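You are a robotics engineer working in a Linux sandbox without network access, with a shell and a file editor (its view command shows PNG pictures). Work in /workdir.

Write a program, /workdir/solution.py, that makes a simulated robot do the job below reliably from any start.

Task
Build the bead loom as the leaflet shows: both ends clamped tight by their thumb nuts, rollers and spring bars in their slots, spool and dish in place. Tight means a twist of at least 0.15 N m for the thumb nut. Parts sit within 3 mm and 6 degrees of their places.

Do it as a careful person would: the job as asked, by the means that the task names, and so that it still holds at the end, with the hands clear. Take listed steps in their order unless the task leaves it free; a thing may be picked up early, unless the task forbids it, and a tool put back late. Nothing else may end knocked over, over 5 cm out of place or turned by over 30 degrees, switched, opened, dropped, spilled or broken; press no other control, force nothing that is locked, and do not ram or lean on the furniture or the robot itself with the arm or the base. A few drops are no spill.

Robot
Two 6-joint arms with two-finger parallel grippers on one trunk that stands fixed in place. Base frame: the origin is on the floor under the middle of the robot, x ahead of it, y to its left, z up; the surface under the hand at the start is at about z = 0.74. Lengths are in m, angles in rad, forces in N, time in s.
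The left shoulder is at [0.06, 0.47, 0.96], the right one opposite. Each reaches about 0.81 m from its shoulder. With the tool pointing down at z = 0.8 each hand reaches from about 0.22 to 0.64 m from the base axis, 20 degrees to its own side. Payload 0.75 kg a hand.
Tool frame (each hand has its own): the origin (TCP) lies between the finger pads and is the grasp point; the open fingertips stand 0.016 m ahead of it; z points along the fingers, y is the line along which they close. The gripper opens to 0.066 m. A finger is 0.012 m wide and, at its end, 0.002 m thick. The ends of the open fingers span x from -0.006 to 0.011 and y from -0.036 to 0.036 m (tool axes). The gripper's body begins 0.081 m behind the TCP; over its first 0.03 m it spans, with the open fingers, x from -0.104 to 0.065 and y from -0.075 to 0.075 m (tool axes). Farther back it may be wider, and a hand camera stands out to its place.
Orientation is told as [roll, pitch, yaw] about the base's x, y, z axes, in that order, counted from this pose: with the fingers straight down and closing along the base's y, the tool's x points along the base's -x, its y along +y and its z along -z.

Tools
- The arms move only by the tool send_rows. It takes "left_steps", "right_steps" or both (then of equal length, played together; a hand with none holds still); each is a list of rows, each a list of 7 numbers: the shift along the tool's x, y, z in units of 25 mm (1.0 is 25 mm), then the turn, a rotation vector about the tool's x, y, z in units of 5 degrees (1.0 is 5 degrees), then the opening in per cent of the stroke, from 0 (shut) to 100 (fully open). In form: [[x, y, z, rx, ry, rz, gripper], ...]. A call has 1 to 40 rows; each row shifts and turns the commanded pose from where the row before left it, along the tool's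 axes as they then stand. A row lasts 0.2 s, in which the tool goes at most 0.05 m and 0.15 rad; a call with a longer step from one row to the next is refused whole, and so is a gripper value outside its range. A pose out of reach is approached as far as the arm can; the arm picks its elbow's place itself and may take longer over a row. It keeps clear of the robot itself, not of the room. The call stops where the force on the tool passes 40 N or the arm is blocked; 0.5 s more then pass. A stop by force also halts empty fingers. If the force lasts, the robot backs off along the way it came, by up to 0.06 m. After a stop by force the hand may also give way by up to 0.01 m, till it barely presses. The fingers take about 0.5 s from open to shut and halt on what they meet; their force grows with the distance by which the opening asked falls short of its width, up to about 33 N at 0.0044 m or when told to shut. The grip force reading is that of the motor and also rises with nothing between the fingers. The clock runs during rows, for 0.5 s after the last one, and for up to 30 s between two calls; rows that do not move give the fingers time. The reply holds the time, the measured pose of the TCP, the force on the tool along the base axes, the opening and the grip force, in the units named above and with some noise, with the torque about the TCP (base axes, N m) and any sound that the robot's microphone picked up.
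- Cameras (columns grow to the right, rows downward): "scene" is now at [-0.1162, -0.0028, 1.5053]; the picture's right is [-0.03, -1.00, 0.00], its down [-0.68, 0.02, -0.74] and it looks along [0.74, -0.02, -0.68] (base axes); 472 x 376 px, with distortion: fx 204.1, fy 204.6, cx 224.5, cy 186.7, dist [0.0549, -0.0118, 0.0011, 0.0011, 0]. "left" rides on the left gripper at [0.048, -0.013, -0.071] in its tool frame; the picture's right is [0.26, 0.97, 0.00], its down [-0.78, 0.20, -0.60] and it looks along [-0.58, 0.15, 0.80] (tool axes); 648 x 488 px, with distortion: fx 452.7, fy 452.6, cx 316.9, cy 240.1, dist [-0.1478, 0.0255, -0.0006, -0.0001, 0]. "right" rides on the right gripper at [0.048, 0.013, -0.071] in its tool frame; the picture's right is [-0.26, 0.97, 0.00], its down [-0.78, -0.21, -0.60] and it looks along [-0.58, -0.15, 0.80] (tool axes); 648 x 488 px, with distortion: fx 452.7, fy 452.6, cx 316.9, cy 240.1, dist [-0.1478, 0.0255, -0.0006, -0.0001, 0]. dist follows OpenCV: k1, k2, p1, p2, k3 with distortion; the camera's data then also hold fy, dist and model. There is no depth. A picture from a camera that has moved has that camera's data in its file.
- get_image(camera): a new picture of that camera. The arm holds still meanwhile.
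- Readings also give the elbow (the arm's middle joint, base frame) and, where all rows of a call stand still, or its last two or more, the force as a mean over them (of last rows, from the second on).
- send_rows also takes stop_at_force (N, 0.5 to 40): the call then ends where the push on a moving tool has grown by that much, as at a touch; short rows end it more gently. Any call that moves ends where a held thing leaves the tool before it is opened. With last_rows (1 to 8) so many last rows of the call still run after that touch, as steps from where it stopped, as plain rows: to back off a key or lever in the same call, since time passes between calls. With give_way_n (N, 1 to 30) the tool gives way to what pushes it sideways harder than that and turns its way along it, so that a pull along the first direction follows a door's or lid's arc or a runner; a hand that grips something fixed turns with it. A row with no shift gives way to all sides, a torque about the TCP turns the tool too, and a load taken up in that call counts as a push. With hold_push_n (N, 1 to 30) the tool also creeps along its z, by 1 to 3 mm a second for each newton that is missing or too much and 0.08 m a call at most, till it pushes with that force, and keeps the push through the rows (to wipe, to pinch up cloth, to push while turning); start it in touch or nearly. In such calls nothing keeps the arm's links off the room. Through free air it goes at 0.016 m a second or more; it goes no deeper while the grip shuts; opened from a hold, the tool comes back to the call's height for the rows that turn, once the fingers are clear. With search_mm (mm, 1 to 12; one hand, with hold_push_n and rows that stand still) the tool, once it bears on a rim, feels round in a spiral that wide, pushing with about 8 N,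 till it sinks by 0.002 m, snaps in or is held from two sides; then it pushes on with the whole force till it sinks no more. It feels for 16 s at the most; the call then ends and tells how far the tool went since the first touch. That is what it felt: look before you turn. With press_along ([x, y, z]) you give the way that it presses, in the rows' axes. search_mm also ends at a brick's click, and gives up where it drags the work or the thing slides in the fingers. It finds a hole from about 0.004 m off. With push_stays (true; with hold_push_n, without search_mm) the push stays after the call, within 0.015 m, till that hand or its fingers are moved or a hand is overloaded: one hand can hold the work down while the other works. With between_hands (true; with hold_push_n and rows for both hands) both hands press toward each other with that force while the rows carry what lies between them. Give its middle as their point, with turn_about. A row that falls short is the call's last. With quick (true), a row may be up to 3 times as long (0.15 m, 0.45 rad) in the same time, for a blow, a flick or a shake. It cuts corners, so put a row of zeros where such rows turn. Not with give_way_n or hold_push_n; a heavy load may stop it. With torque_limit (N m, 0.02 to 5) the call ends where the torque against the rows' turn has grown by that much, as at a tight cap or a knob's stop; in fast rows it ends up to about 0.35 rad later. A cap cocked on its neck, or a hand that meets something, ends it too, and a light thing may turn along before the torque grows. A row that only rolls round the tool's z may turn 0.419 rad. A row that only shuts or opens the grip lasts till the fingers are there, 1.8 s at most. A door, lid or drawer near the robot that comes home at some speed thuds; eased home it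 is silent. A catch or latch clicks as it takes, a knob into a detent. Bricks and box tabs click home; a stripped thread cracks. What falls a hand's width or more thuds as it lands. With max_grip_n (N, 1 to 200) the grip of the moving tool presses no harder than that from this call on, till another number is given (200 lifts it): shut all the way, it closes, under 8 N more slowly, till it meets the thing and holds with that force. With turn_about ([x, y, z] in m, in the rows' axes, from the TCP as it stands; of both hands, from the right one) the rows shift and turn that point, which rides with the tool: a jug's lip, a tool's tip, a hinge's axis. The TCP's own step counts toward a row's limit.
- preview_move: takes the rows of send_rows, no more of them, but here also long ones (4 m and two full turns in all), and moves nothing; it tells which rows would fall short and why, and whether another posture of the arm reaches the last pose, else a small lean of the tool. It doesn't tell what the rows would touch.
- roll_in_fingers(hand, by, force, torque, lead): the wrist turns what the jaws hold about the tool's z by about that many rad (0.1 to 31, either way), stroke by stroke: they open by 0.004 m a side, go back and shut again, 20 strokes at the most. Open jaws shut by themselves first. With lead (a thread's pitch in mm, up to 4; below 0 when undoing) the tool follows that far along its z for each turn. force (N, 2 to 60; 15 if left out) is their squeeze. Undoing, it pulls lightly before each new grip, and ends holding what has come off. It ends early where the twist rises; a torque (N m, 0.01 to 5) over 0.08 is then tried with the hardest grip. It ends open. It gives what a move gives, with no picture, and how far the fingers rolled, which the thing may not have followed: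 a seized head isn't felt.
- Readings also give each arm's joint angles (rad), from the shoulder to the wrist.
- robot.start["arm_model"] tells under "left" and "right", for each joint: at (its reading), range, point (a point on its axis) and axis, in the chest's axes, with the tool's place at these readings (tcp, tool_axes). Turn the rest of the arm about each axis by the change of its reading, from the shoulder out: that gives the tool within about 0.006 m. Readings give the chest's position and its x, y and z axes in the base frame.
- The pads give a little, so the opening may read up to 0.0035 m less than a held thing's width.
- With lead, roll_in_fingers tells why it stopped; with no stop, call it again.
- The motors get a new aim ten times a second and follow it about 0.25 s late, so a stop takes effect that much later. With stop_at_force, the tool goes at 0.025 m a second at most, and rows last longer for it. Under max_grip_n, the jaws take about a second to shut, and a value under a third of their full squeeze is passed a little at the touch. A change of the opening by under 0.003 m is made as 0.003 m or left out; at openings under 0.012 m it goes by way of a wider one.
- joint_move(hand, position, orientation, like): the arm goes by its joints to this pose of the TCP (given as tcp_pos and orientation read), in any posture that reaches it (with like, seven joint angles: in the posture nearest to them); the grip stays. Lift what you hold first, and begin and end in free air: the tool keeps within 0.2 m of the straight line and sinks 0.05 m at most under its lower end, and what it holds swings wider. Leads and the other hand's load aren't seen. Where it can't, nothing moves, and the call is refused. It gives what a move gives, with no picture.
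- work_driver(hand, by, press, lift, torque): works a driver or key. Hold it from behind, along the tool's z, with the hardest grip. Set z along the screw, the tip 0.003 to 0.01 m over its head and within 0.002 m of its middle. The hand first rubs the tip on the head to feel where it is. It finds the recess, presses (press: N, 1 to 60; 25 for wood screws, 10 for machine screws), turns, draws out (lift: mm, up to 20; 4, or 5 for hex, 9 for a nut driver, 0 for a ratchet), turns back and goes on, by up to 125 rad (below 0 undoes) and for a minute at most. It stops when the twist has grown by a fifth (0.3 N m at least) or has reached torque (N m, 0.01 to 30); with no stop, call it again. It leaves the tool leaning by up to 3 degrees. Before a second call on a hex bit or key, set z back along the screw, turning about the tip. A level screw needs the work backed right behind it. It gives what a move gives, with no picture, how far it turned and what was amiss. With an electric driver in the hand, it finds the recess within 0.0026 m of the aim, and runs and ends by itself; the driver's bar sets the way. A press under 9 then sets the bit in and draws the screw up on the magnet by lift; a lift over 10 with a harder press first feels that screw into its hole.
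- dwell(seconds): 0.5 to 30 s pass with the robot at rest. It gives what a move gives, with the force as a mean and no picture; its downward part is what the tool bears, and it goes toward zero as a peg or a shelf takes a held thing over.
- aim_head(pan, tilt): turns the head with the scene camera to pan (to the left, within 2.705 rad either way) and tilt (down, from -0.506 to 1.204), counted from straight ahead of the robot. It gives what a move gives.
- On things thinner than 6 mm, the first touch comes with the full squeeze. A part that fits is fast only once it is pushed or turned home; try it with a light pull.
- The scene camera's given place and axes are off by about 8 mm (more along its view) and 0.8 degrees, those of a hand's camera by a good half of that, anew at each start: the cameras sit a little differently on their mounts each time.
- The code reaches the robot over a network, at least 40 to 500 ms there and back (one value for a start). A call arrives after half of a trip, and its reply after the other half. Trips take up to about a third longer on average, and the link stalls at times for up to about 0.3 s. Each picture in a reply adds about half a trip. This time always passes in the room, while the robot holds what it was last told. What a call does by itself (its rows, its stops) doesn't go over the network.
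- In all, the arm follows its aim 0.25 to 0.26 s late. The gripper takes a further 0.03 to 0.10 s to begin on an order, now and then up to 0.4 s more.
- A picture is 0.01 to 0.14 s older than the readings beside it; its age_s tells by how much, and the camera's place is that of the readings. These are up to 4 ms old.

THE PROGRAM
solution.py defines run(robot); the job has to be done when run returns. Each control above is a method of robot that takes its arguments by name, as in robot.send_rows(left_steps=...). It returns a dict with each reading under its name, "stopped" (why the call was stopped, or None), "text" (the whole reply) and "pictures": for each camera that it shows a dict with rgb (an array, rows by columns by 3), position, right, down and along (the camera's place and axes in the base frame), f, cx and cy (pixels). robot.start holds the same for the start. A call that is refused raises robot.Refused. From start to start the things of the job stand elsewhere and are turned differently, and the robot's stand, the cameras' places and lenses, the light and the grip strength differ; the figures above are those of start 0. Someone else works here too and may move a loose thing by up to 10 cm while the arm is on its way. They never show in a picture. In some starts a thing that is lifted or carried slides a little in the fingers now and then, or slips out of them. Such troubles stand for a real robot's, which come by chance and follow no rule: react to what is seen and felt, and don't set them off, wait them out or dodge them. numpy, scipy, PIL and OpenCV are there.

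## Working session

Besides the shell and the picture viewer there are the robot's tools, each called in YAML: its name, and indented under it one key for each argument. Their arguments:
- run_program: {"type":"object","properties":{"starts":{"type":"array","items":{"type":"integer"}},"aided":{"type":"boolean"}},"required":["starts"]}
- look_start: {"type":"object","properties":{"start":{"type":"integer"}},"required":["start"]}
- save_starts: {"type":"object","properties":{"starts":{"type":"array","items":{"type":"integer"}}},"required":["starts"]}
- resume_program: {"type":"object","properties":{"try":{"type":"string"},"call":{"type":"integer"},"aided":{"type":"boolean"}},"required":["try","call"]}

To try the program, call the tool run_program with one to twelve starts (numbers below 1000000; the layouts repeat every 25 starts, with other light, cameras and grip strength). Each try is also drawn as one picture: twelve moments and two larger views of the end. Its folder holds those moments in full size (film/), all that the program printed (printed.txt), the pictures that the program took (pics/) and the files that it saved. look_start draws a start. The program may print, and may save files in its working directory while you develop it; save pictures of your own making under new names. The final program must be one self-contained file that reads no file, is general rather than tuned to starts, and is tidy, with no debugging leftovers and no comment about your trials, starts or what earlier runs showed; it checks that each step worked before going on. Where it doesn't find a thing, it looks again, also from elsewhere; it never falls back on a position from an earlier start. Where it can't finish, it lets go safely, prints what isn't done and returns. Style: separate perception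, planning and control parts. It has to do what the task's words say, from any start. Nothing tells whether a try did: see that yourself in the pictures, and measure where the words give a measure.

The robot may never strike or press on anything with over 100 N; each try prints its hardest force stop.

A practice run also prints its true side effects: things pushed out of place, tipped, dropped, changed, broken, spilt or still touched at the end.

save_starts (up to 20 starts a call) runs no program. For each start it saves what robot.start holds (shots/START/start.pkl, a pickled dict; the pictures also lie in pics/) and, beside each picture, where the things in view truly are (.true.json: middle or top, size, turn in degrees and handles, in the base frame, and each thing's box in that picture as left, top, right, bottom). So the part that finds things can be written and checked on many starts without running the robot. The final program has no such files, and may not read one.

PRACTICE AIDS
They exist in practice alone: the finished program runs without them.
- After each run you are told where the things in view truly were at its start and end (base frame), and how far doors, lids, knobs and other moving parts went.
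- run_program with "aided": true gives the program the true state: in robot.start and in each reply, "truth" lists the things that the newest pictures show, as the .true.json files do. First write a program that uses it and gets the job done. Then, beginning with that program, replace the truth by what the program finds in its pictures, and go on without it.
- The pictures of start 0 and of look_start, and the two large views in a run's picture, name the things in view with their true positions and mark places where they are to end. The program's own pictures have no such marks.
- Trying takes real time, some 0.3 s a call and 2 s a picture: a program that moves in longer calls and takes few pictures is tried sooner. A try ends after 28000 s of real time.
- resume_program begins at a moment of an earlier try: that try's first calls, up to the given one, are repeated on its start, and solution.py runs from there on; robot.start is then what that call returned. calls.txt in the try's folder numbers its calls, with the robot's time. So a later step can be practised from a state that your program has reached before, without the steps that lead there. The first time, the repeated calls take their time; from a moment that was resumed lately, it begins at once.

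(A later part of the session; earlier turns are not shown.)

View /tmp/m.png

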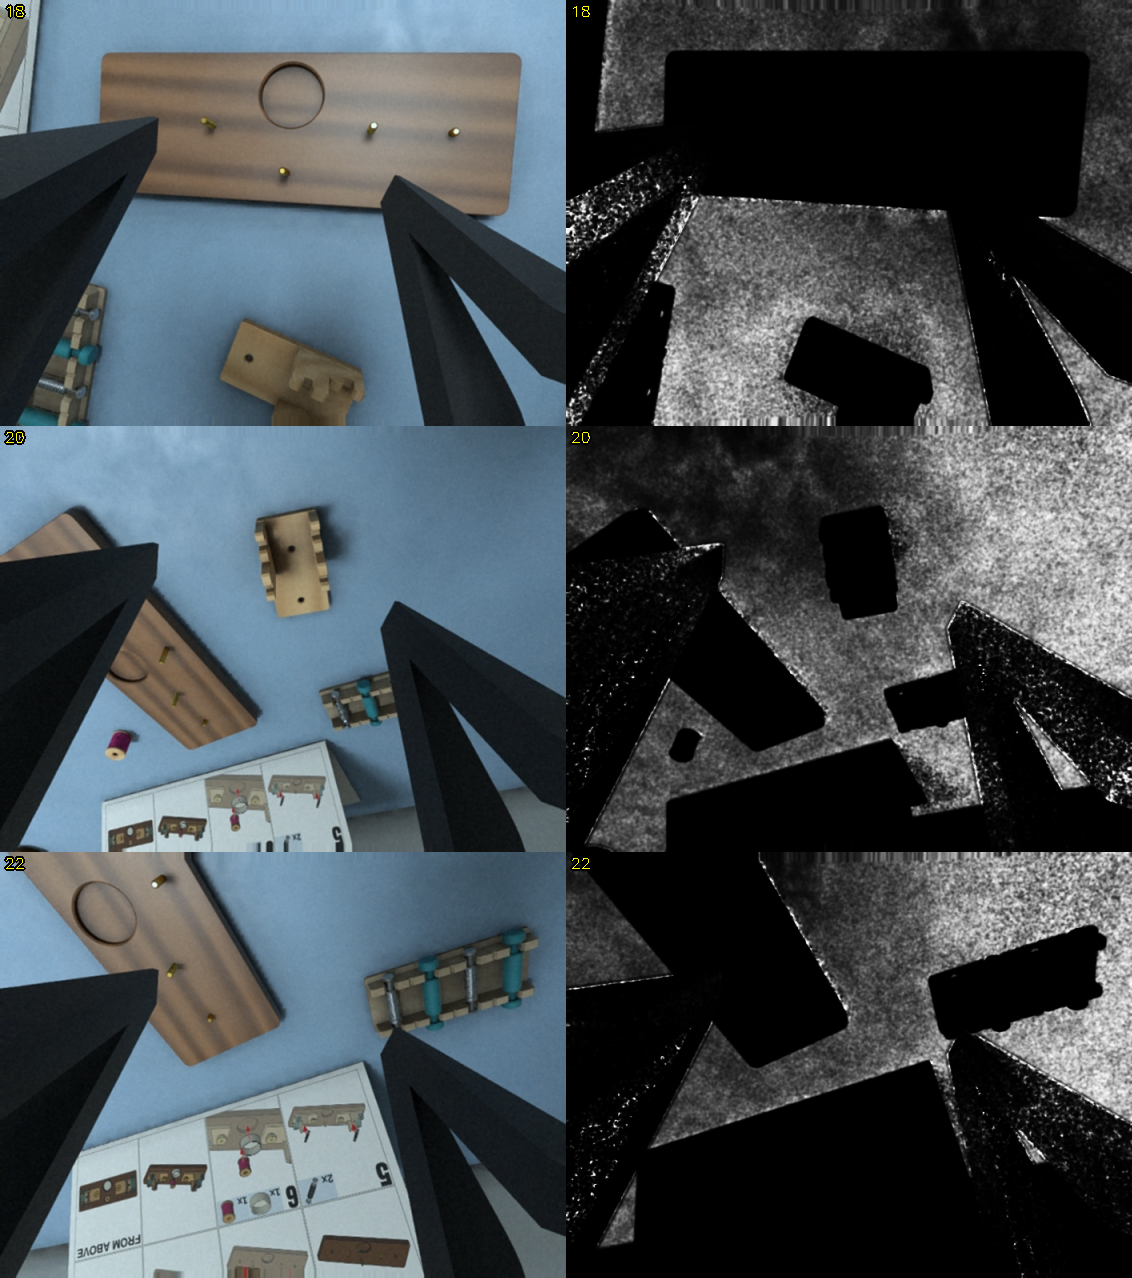

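```bash
cd /workdir; wc -l src/*.py; ls dev | head -80; ls runs | tail -15
```

```text
   139 src/1_geometry.py
   345 src/2_models.py
   637 src/3_perception.py
   350 src/4_planning.py
   155 src/5_control.py
   471 src/6_task.py
  2097 total
an1.py
an10.py
an11.py
an12.py
an13.py
an14.py
an15.py
an16.py
an17.py
an18.py
an19.py
an2.py
an20.py
an21.py
an22.py
an23.py
an24.py
an25.py
an26.py
an27.py
an28.py
an29.py
an3.py
an30.py
an31.py
an32.py
an4.py
an5.py
an6.py
an7.py
an8.py
an9.py
base.py
ck.py
drops.py
dry.py
e1.py
e10.py
e11.py
e12.py
e13.py
e14.py
e2.py
e3.py
e4.py
e5.py
e6.py
e7.py
e8.py
e9.py
ed.py
fr.py
geo.py
hooks.py
ins.py
kin.py
layouts.py
lib.py
m1.py
m10.py
m11.py
m12.py
m13.py
m14.py
m15.py
m16.py
m17.py
m2.py
m3.py
m4.py
m5.py
m6.py
m7.py
m8.py
m9.py
mk.py
mont.py
multi.py
plot.py
show.py
034_start121
034_start122
034_start123
035_start104
035_start107
035_start109
035_start110
035_start111
035_start112
035_start113
035_start114
035_start115
035_start116
035_start117
035_start128
```

```bash
cd /workdir; cat src/6_task.py
```

```text
# ---------------------------------------------------------------------------------------------
# The job: looking round, the skills, and their order
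# ---------------------------------------------------------------------------------------------

ORDER = ("end", "nut", "roller", "bar", "spool", "dish")
SURVEY = ((0.44, 0.03), (0.38, 0.25), (0.56, 0.15), (0.58, 0.3), (0.3, 0.15), (0.3, 0.38), (0.62, 0.03))
STUDIES = ((0, 0.36), (0.05, 0.28), (-0.05, 0.28), (0, 0.24), (0, 0.3))
PATIENCE = 10


class Builder:
    def __init__(self, robot):
        self.robot, self.world = robot, World()
        self.arms = [Arm(robot, hand) for hand in HANDS]
        self.sightings, self.searched, self.active, self.oriented = [], [], self.arms[0], False

    # Getting about

    def park(self, arm):
        tool = level(0.32, 0.38 * arm.side, 1.0, -0.3 * arm.side) @ pose(TOOL_DOWN)
        arm.follow(plan_path(self.world, arm, arm.calibration.joints(tool)))

    def travel(self, arm, joints):
        if joints is None:
            raise Setback("no posture for the next move")
        if self.active is not arm:
            self.park(self.active)
        self.active = arm
        arm.follow(plan_path(self.world, arm, joints))

    def look_at(self, arm, point, span, rotation=None, used=()):
        if not arm.held:
            arm.opening = FULL_OPENING
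        self.travel(arm, plan_view(self.world, arm, point, span, rotation, used))
        return arm.look()

    def nearer_arm(self, point):
        arms = [arm for arm in self.arms if not arm.held]
        return min(arms, key=lambda arm: np.linalg.norm(point - arm.kinematics.shoulder) - 0.1 * (arm is self.active))

    # Finding things

    def study(self, arm, thing, along, span):
        """Looks at a thing from a new posture and calibrates the arm on it; True if it is seen."""
        used = [sighting.joints for sighting in self.sightings if sighting.hand == arm.hand]
        view = self.look_at(arm, carry(thing.frame, thing.shape.middle + along * X), span, used=used)
        doubt = 1 / (1 + len(used))
        fitter = self.world.fitter(view, thing.kind, thing)
        match = fitter.match(resting(levelled(thing), 0.025 * doubt, 0.07 * doubt, 14 * doubt), enough=0.8)
        if match.merit < GOOD[thing.kind] + (0.08 if match.edges < 0.85 else -0.1):
            return False
        match = fitter.refine(match.frame, Guess(match.frame, 0.05, 0.3), (3, 2, 2))
        self.sightings.append(Sighting(view, match, (thing, thing.moves), TABLE))
        calibrate({each.hand: each.calibration for each in self.arms}, self.sightings)
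        frame = arm.calibration.tool(view.joints) @ arm.calibration.mount @ self.sightings[-1].seen
        self.world.move(thing, level(*frame[:2, 3], TABLE, yaw_of(frame)))
        return True

    def scan(self, view):
        for kind in ("board", "rack", "end", "spool", "dish", "nut"):
            if self.world.missing(kind) and not (kind in PARTS and self.world.sought(kind)):
                self.world.discover(view, kind)
        self.world.read_rack(view)

    def look_from(self, arm, point, span, bearing=0):
        """Looks down at a point from the arm's own side, or from so many degrees round it."""
        outward = point - arm.kinematics.shoulder
        return self.look_at(arm, point, span, turn((np.arctan2(outward[1], outward[0]) + bearing * DEG) * Z) @ TOOL_DOWN)

    def overlook(self, arm, spot):
        return self.look_from(arm, np.r_[spot, TABLE], 0.38)

    def examine(self, view, kind, point):
        """Finds out from several sides whether and how a part lies where a view hints at one."""
        world, shape = self.world, SHAPES[kind]
        frame = world.locate([view], kind, point)
        if frame is not None:
            point = carry(frame, shape.middle)
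            arm = self.nearer_arm(point)
            views = [self.look_from(arm, point, 0.16 + 0.7 * shape.radius, bearing) for bearing in (-120, -40, 40, 120)]
            frame = world.locate(views, kind, point)
        if frame is not None:
            world.add(kind, frame, frame[2, 3])

    def get_bearings(self):
        """Finds the board, calibrates both arms on it and maps the table."""
        world = self.world
        for self.active in self.arms[::-1]:
            self.active.regain_track()
            self.park(self.active)
        for arm, (x, y) in itertools.product(self.arms, SURVEY):
            if world.missing("board"):
                world.discover(self.overlook(arm, (x, y * arm.side)), "board", 14)
        if world.missing("board"):
            raise Setback("the board can't be found")
        survey = []
        for arm in self.arms:
            if sum(self.study(arm, world.board, along, span) for along, span in STUDIES) < 3:
                world.lose(world.board)
                raise Setback("the board isn't where it was")
            views = []
            for x, y in SURVEY[1:4]:
                views.append(self.overlook(arm, (x, y * arm.side)))
                self.scan(views[-1])
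            for thing in world.all("end") + world.all("rack"):
                if thing.frame[1, 3] * arm.side > 0:
                    for span in (0.22, 0.19):
                        self.study(arm, thing, 0, span)
            for view in views:
                view.place(arm.calibration, view.gripper)
                self.scan(view)
            survey += views
        world.clutter.learn(survey, world.things)
        self.oriented = True

    def search(self, kind):
        """Looks for a missing thing round where it was last known, and then all over the table."""
        world = self.world
        count, last = world.missing(kind), [thing.middle[:2] for thing in sum(world.lost, []) if thing.kind == kind]
        spots = [(spot, span) for span in (0.32, 0.24, 0.28) for spot in last]
        spots += [((x, y * arm.side), 0.32) for arm in self.arms for x, y in SURVEY]
        for spot, span in spots:
            point = np.r_[spot, TABLE]
            arm = self.nearer_arm(point)
            view = self.look_at(arm, point, span + 0.3 * SHAPES[kind].radius, used=self.searched)
            self.searched.append(arm.joints)
            self.scan(view)
            world.read_seats(view, kind)
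            for hint in world.hints(view, kind) if kind in PARTS else ():
                if world.missing(kind) == count:
                    self.examine(view, kind, hint)
            if world.missing(kind) < count:
                return
        raise Setback(f"a {kind} can't be found")

    def refit(self, arm, view, thing):
        """Updates the pose of a thing that should be in view; gives how far it was off.
        An empty hand looks again from elsewhere before it takes the thing to be gone."""
        world, before = self.world, thing.frame
        if not world.follow(view, thing):
            if not arm.held:
                view = self.look_at(arm, thing.middle, 0.17 + 0.7 * thing.shape.radius, used=[view.joints])
            if arm.held or not world.follow(view, thing):
                while thing.seat and not world.track(view, thing.seat.host, 5 * MM, 3 * DEG):
                    thing = thing.seat.host
                world.lose(thing)
                raise Setback(f"the {thing.kind} isn't where it was")
        return distance(before, thing.frame)

    def revisit(self, arm, thing, span, rotation=None):
        return self.refit(arm, self.look_at(arm, thing.middle, span, rotation), thing)

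    def confirm(self, arm, thing):
        """Checks that a part sits in its seat, if need be from several sides."""
        world, views = self.world, []
        for span in (0.17, 0.2, 0.15, 0.22, 0.17):
            rotation, used = None if views else arm.tool[:3, :3], [view.joints for view in views]
            views.append(self.look_at(arm, thing.middle, span + 0.7 * thing.shape.radius, rotation, used))
            world.track(views[-1], thing.seat.host)
            if world.fit_seat(views[-1], thing.seat, thing) is not None:
                return
        point = thing.middle + thing.seat.entry / 2 * Z
        world.lose(thing)
        frame = world.locate(views, thing.kind, point)
        if frame is not None:
            world.add(thing.kind, frame, frame[2, 3])
        raise Setback(f"the {thing.kind} isn't in its place")

    # Skills

    def approach(self, arm, thing, tool):
        """Brings the open fingers down round a thing."""
        height = carry(thing.frame, thing.shape.hull)[:, 2].max() - carry(tool, (0, 0, 16 * MM))[2]
        arm.opening = opening_for(thing.kind)
        self.travel(arm, arm.calibration.joints(tool @ shift(0, 0, -height - 0.025)))
        arm.settle(tool @ shift(0, 0, -height - 0.008), 1.8 * MM)
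        arm.go(tool @ shift(0, 0, -5 * MM), pace=0.012)
        arm.settle(tool, 1.6 * MM)

    def take(self, arm, thing, grip):
        """Looks at a thing from close by and closes the fingers on it."""
        def stance():
            frame = plan_stance(self.world, arm, thing, levelled(thing), grip.local)[1]
            if frame is None:
                raise Setback(f"no room to grip the {thing.kind}")
            return frame @ grip.local

        for _ in range(3):
            if self.revisit(arm, thing, 0.13 + thing.shape.radius, stance()[:3, :3]) < 0.012:
                break
        tool = stance()
        self.approach(arm, thing, tool)
        arm.grip(0.0)
        if not arm.grips(thing.kind):
            raise Setback(f"the fingers missed the {thing.kind}")
        arm.hold = inverse(grip.local)
        arm.hold[:3, 3] += (inverse(arm.tool) @ tool)[:3, 3] * [1, 0, 1]

    def lift(self, arm, thing):
        arm.held, thing.seat = thing, None
        arm.go(raised(arm.tool, 0.03), pace=0.012)

    def release(self, arm, thing):
        arm.relax()
        arm.held = None
        arm.grip(opening_for(thing.kind))
        height = carry(thing.frame, thing.shape.hull)[:, 2].max() - carry(arm.tool, (0, 0, 16 * MM))[2]
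        arm.go(arm.tool @ shift(0, 0, -height - 0.03), pace=0.015)

    def check_hold(self, arm, view):
        """Measures how the thing sits in the fingers; it may have slid down in them."""
        thing = arm.held
        for sag, slack in ((0, 1), (0, 4), (0.012, 4), (0.024, 4), (0.036, 4)):
            thing.frame = raised(view.tool @ arm.hold, -sag)
            if self.world.track_held(view, thing, slack):
                arm.hold = inverse(view.tool) @ thing.frame
                return
        raise Setback(f"the {thing.kind} isn't seen between the fingers")

    def bring(self, arm, seat):
        """Carries the held thing over a seat; gives a function from its height to the tool's pose."""
        thing = arm.held
        frame = plan_stance(self.world, arm, thing, seat.frame, inverse(arm.hold))[1]
        if frame is None:
            raise Setback(f"no room to put the {thing.kind} down")
        alike = inverse(seat.frame) @ frame

        def stance(height):
            return raised(levelled(seat) @ alike, height) @ inverse(arm.hold)

        if seat.host:
            self.travel(arm, plan_peek(self.world, arm, seat, stance(seat.entry + 0.04)))
            view = arm.look()
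            self.check_hold(arm, view)
            self.refit(arm, view, seat.host)
        self.travel(arm, arm.calibration.joints(stance(seat.entry + 0.03)))
        if not seat.host:
            self.check_hold(arm, arm.look())
        arm.go(stance(seat.entry + 0.012))
        self.check_hold(arm, arm.look())
        return stance

    def insert(self, arm, seat, stance):
        """Lowers the held thing step by step, lifting it and trying a little aside where it sticks.
        True once it is down, or so far in that it has to be left to settle."""
        def height():
            return arm.tool[2, 3] - stance(0)[2, 3]

        home, lowest = seat.floor + min(4 * MM, (seat.entry - seat.floor) / 2), seat.floor - 3.5 * MM
        arm.settle(stance(seat.entry + 5 * MM), 1.2 * MM, 2)
        misses, aside = 0, np.eye(4)
        for _ in range(30):
            start = height()
            target = max(start - 9 * MM, lowest)
            arm.go(aside @ stance(target), pace=0.005, gain=0)
            arm.learn(arm.calibration.joints(aside @ stance(height())), 0.4)
            if height() < home and target == lowest:
                return True
            if height() > target + 3 * MM and (height() > seat.entry - 2.5 * MM or height() > start - 2 * MM):
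                misses += 1
                if height() < seat.guided:
                    return True
                if misses > 9:
                    break
                radius = 0.6 * MM * np.sqrt(misses - 1)
                aside = shift(radius * np.cos(2.4 * misses), radius * np.sin(2.4 * misses), 0)
                arm.go(aside @ stance(height() + 4 * MM), pace=0.01)
        arm.go(stance(seat.entry + 0.015), pace=0.005)
        return height() < seat.entry

    def place(self, arm, seat):
        thing = arm.held
        if not any(self.insert(arm, seat, self.bring(arm, seat)) for _ in range(3)):
            raise Setback(f"the {thing.kind} doesn't go in")
        self.release(arm, thing)
        self.world.put(thing, seat)

    def carry_out(self, move):
        self.take(move.arm, move.thing, move.grip)
        self.lift(move.arm, move.thing)
        self.place(move.arm, move.seat)
        if move.seat.host:
            self.confirm(move.arm, move.thing)

    def slide_board(self, arm, end, grip, goal):
        """Slides the loom over the table, held by one of its ends."""
        self.take(arm, end, grip)
        start, hold = arm.tool, inverse(arm.tool) @ self.world.board.frame
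        goal = goal @ inverse(hold)
        biases = {way: bias.copy() for way, bias in arm.biases.items()}
        count = int(np.linalg.norm(offset(start, goal) * [1, 1, 1, 0.1, 0.1, 0.1]) / 0.008) + 1
        for step in range(1, count + 4):
            arm.go(between(start, goal, min(1, step / count)), pace=0.008, gain=0.8)
        arm.biases = biases
        frame = arm.tool @ hold
        self.world.move(self.world.board, level(*frame[:2, 3], TABLE, yaw_of(frame)))
        self.release(arm, end)
        self.revisit(arm, self.world.board, 0.3)
        self.confirm(arm, end)

    def watch_nut(self, arm, nut, stance):
        """Opens the fingers round a nut and follows the loom as it creeps; gives the nut's height."""
        arm.grip(opening_for("nut"))
        before, height = stance(), self.world.follow_nut(arm.look(), nut)
        if height is None:
            raise Setback("the nut isn't seen between the fingers")
        if distance(before, stance()) > 4 * MM:
            arm.settle(stance(), 1.6 * MM)
        return height

    def turn_nut(self, arm, nut, stance, strokes, slowness):
        twist = arm.ratchet(stance(), strokes, slowness, WIDTHS["nut"] + 7 * MM)
        if not arm.grips("nut"):
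            raise Setback("the fingers slid off the nut")
        if arm.width < WIDTHS["nut"] - 1.7 * MM:
            self.watch_nut(arm, nut, stance)
        return twist

    def spin_down(self, arm, nut, stance):
        """Spins a nut till it is seen low and either resists or has had three turns more."""
        lows = 0
        for _ in range(10):
            lows = lows + 1 if self.watch_nut(arm, nut, stance) < MM else 0
            for _ in range(4):
                if self.turn_nut(arm, nut, stance, 3, 1) > 0.2 and lows:
                    return
            if lows == 2:
                return
        raise Setback("the nut doesn't go down")

    def draw_up(self, arm, nut, stance):
        """Tightens a nut that is down; where the fingers slip early, slow strokes take it farther."""
        for number in range(40):
            slowness = 15 if np.median(nut.twists or 1) < 0.23 else 1
            if number % 2 == 0 or slowness > 1:
                self.watch_nut(arm, nut, stance)
            nut.twists.append(self.turn_nut(arm, nut, stance, 1, slowness))
            if nut.tight:
                return
        nut.twists = []
        raise Setback("the nut doesn't get tight")

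    def tighten(self, nut):
        plan = plan_tightening(self.arms, nut)
        if plan is None:
            raise Setback("no arm reaches the nut from above")
        (arm, local), world = plan, self.world

        def stance():
            return levelled(nut.seat) @ local

        self.refit(arm, self.look_at(arm, nut.middle, 0.17, stance()[:3, :3]), world.board)
        self.approach(arm, nut, stance())
        if not nut.twists:
            self.spin_down(arm, nut, stance)
        self.draw_up(arm, nut, stance)
        arm.grip(opening_for("nut"))
        arm.go(raised(stance(), 0.06))
        arm.regain_track()
        self.revisit(arm, world.board, 0.3)

    # The order of things

    def next_job(self, kind):
        """What to do next for the parts of a kind, or None if they are out of reach."""
        world = self.world
        for nut in world.seated("nut"):
            if not nut.tight:
                return plan_tightening(self.arms, nut) and functools.partial(self.tighten, nut)
        if not world.loose(kind):
            return functools.partial(self.search, kind)
        upright = [thing for thing in world.loose(kind) if not toppled(thing)]
        if upright:
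            move = plan_move(world, self.arms, upright, world.open_seats(kind))
        else:
            move = plan_righting(world, self.arms, world.loose(kind)[0])
        return move.arm and functools.partial(self.carry_out, move)

    def undone(self):
        return [kind for kind in ORDER if sum(kind != "nut" or thing.tight for thing in self.world.seated(kind)) < PARTS[kind]]

    def progress(self):
        return sum(thing.placed + thing.tight for thing in self.world.things)

    def advance(self):
        """Does the next step of the leaflet, or what is needed for it."""
        for kind in ("board", "rack") + ORDER:
            if self.world.sought(kind) or self.world.missing(kind) and kind not in RODS:
                return self.search(kind)
        kind = self.undone()[0]
        slide = plan_slide(self.world, self.arms, 0.9)
        job = None if slide else self.next_job(kind)
        if job:
            return job()
        slide = slide or plan_slide(self.world, self.arms, 0.05, self.world.loose(kind))
        if not slide:
            raise Setback(f"the {kind} or its place is out of reach")
        return self.slide_board(*slide)

    def inspect(self):
        """Looks the finished loom over, half by half."""
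        world = self.world
        for end in world.seated("end"):
            arm = self.nearer_arm(end.middle)
            view = self.look_at(arm, (2 * end.middle + world.board.middle) / 3, 0.25)
            self.refit(arm, view, world.board)
            for thing in world.riders(world.board):
                unclamped = thing.kind not in ("end", "nut") and distance(thing.frame, end.frame) < 0.13
                if unclamped and world.fit_seat(view, thing.seat, thing) is None:
                    self.confirm(arm, thing)

    def recover(self):
        """Gets the working hand free and empty."""
        arm, world = next((arm for arm in self.arms if arm.held), self.active), self.world
        thing = arm.held
        if thing and arm.width < WIDTHS[thing.kind] - 6 * MM:
            world.lose(thing)
            arm.held = thing = None
        if not thing:
            arm.relax()
            arm.grip(max(arm.opening, min(FULL_OPENING, arm.width + 0.01)))
        arm.go(raised(arm.tool, max(0.0, 0.87 - arm.tool[2, 3])), pace=0.015)
        arm.regain_track()
        if thing:
            if world.missing("board"):
                self.search("board")
            self.place(arm, plan_spot(world, arm))

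    def work(self):
        if not self.oriented:
            self.get_bearings()
        while self.undone():
            self.advance()
        self.inspect()

    def let_go(self):
        """Opens a hand that found no place for its load, as low down as it can."""
        for arm in self.arms:
            if arm.held:
                depth = 0.0
                while clearance(self.world, [(arm.held.shape, raised(arm.held.frame, -depth))], [arm.held]) > MM:
                    depth += MM
                arm.go(raised(arm.tool, -depth), pace=0.01)
                self.release(arm, arm.held)

    def attempt(self, *steps):
        """Does these steps; False if one of them fails."""
        try:
            for step in steps:
                step()
        except (Setback, self.robot.Refused) as setback:
            print("setback:", setback)
            return False
        return True


def run(robot):
    builder = Builder(robot)
    done, furthest, failures = builder.attempt(builder.work), 0, 0
    while not done and failures < PATIENCE:
        done = builder.attempt(builder.recover, builder.work)
        failures = 0 if builder.progress() > furthest else failures + 1
        furthest = max(furthest, builder.progress())
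    if not done:
        builder.attempt(builder.recover)
        builder.attempt(builder.let_go)
        print("not done:", ", ".join(builder.undone()) or "the last check")
    for arm in builder.arms:
        builder.attempt(functools.partial(builder.park, arm))
```

```bash
cd /workdir; cat src/5_control.py
```

```text
# ---------------------------------------------------------------------------------------------
# Control: one soft arm with its gripper and camera
# ---------------------------------------------------------------------------------------------

class Arm:
    """Moves by joint angles, aiming ahead of them by the sag and friction that it keeps learning."""

    REVERSAL = np.array([1.5, 4, 4, 1.5, 1.5, 1.5]) * 1e-3

    def __init__(self, robot, hand):
        self.robot, self.hand, self.kinematics = robot, hand, Kinematics(hand)
        self.side = np.sign(self.kinematics.shoulder[1])
        self.opening, self.held, self.hold = FULL_OPENING, None, None
        self.read(robot.start)
        self.view = View(robot.start["pictures"][hand])
        self.told_mount = inverse(self.kinematics.forward(self.joints)) @ self.view.told
        self.calibration = Calibration(hand, self.told_mount)
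        self.tints, self.mounts = [], []
        self.heading, self.driven = np.ones(6), np.zeros(6, bool)
        self.biases = {way: np.zeros(6) for way in (1, -1)}
        self.aim = self.sent = self.joints

    @property
    def tool(self):
        return self.calibration.tool(self.joints)

    def read(self, reply):
        self.reply, self.width = reply, reply[f"{self.hand}_gripper_width"]
        rotation = Rotation.from_euler("xyz", reply[f"{self.hand}_orientation"]).as_matrix() @ TOOL_DOWN
        self.joints = self.kinematics.solve(pose(rotation, reply[f"{self.hand}_tcp_pos"]))
        if self.held:
            self.held.frame = self.tool @ self.hold

    def look(self):
        view = self.view = View(self.robot.get_image(camera=self.hand)["pictures"][self.hand])
        view.hand, view.joints = self.hand, self.kinematics.solve(view.told @ inverse(self.told_mount))
        if len(self.mounts) < 3 and self.width > FULL_OPENING - MM:
            mount = find_mount(view, self.told_mount)
            if mount is not None:
                self.mounts.append(offset(self.told_mount, mount))
                self.calibration.remount(nudge(self.told_mount, np.median(self.mounts, 0)))
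        view.place(self.calibration, fingers(self.width))
        if len(self.tints) < 7:
            self.tints.append(view.table_tint())
        view.tint = np.median(self.tints, 0)
        return view

    def lead(self, joints):
        """How far the aim has to be ahead of the joints for them to get there."""
        reach = Kinematics.UPPER * np.sin(joints[1]) + Kinematics.FORE * np.sin(joints[1] + joints[2])
        sag, friction = np.array([0, -36 * reach, -9, 0, 0, 0]), np.array([2.8, 4.5 + 18 * reach, 6, 2.8, 2.8, 2.8])
        learnt = sum((1 + way * self.heading) / 2 * bias for way, bias in self.biases.items())
        return (sag + self.heading * friction) * 1e-3 + learnt

    def learn(self, goal, gain=0.5):
        error = np.clip(goal - self.joints, -0.015, 0.015)
        for way, bias in self.biases.items():
            bias[:] = np.clip(bias + gain * error * (self.heading != -way) * self.driven, -0.03, 0.03)

    def row(self, step=np.eye(4)):
        return np.r_[step[:3, 3] / 0.025, turn_vector(step) / (5 * DEG), 100 * self.opening / FULL_OPENING].tolist()

    def rows_to(self, aims, pace, pivot=(0, 0, 0)):
        """Evenly paced rows along these aims, for a pivot that rides with the tool."""
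        aims = np.vstack([self.sent, aims])
        poses = [self.kinematics.forward(aim) @ shift(*pivot) for aim in aims]
        steps = np.array([offset(*pair) for pair in zip(poses, poses[1:])])
        lengths = np.max([np.linalg.norm(steps[:, :3], axis=1) / pace, np.linalg.norm(steps[:, 3:], axis=1) / 0.12,
                          np.abs(np.diff(aims, axis=0)).max(1) / 0.14], 0)
        marks, rows, last = np.r_[0, np.cumsum(lengths + 1e-6)], [], poses[0]
        for mark in np.linspace(0, marks[-1], int(marks[-1]) + 2)[1:]:
            following = self.kinematics.forward([np.interp(mark, marks, column) for column in aims.T])
            rows.append(self.row(inverse(last) @ following @ shift(*pivot)))
            last = following @ shift(*pivot)
        self.sent = aims[-1]
        return rows

    def send(self, rows, **options):
        for first in range(0, len(rows), 40):
            self.read(self.robot.send_rows(**{f"{self.hand}_steps": rows[first:first + 40]}, **options))
            if self.reply["stopped"]:
                self.lose_track()
                raise Setback(f"the {self.hand} arm was stopped: {self.reply['stopped']}")

    def follow(self, legs, pace=0.03, gain=0.5):
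        """Goes along legs, each a list of postures, with a short rest between them."""
        rows, expected = [], self.joints
        for leg in legs:
            aims, self.driven = [], np.zeros(6, bool)
            for goal in leg:
                step = goal - expected
                driven = np.abs(step) > np.where(np.sign(step) == self.heading, 4e-4, self.REVERSAL)
                self.heading = np.where(driven, np.sign(step), self.heading)
                self.aim = np.where(driven, goal + self.lead(goal), self.aim)
                expected, self.driven = np.where(driven, goal, expected), self.driven | driven
                aims.append(self.aim)
            rows += self.rows_to(aims, pace) + [self.row()]
        self.send(rows[:-1])
        self.learn(legs[-1][-1], gain)

    def line(self, start, end):
        count = int(np.linalg.norm(offset(start, end) * [1, 1, 1, 0.2, 0.2, 0.2]) / 0.015) + 1
        postures = self.calibration.joints(np.array([between(start, end, share / count) for share in range(1, count + 1)]))
        return np.clip(postures, LOWEST - [0, 0, 0.25, 0.4, 0.15, 0.15], HIGHEST + [0, 0.014, 0.1, 0.4, 0.07, 0.15])

    def go(self, *tools, pace=0.02, gain=0.5):
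        """Takes the tool through these poses in straight lines."""
        self.follow([self.line(*pair) for pair in zip((self.tool,) + tools, tools)], pace, gain)

    def settle(self, tool, tolerance, tries=3):
        for _ in range(tries):
            self.go(tool, pace=0.012)
            if np.linalg.norm(offset(self.tool, tool) * [1, 1, 0.5, 0.05, 0.05, 0.05]) < tolerance:
                break

    def grip(self, opening):
        self.opening = opening
        self.send([self.row()], max_grip_n=200)

    def grips(self, kind):
        return -4.5 * MM < self.width - WIDTHS[kind] < 2 * MM

    def ratchet(self, tool, strokes, slowness, opening):
        """Turns what stands between the pads clockwise; gives the twist that the last stroke met.
        The strokes shake the joints loose, so the aim makes no allowance for their friction."""
        goal = self.calibration.joints(tool @ shift(*PADS) @ spin(SWING * Z) @ shift(*-PADS))
        self.heading, self.driven, self.opening = np.zeros(6), np.arange(6) < 5, opening
        self.aim = goal + self.lead(goal)
        rows = self.rows_to([self.aim], 0.012, PADS)
        for self.opening, angle, count in ((opening, -2 * SWING, 2), (0.0, 2 * SWING, 2 * slowness)) * strokes:
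            rows += [self.row()] + [self.row(spin(angle / count * Z))] * count + [self.row()]
        self.send(rows, max_grip_n=28, turn_about=PADS.tolist())
        self.learn(goal, 0.3)
        return self.reply[f"{self.hand}_moment"][2]

    def relax(self):
        """Takes the aim back to where the arm is, so that it presses on nothing."""
        self.heading = np.zeros(6)
        self.aim = self.joints + self.lead(self.joints)
        self.send(self.rows_to([self.aim], 0.012))

    def lose_track(self):
        """After a call that moved the aim by itself, takes it to be near the arm."""
        self.biases = {way: np.zeros(6) for way in (1, -1)}
        self.aim = self.sent = self.joints + self.lead(self.joints)

    def regain_track(self):
        """In free air, sets the aim outright."""
        self.lose_track()
        tool = self.kinematics.forward(self.aim)
        angles = Rotation.from_matrix(tool[:3, :3] @ TOOL_DOWN).as_euler("xyz")
        self.read(self.robot.joint_move(hand=self.hand, position=tool[:3, 3].tolist(), orientation=angles.tolist(),
                                        like=list(self.reply[f"{self.hand}_joint angles"])))
```

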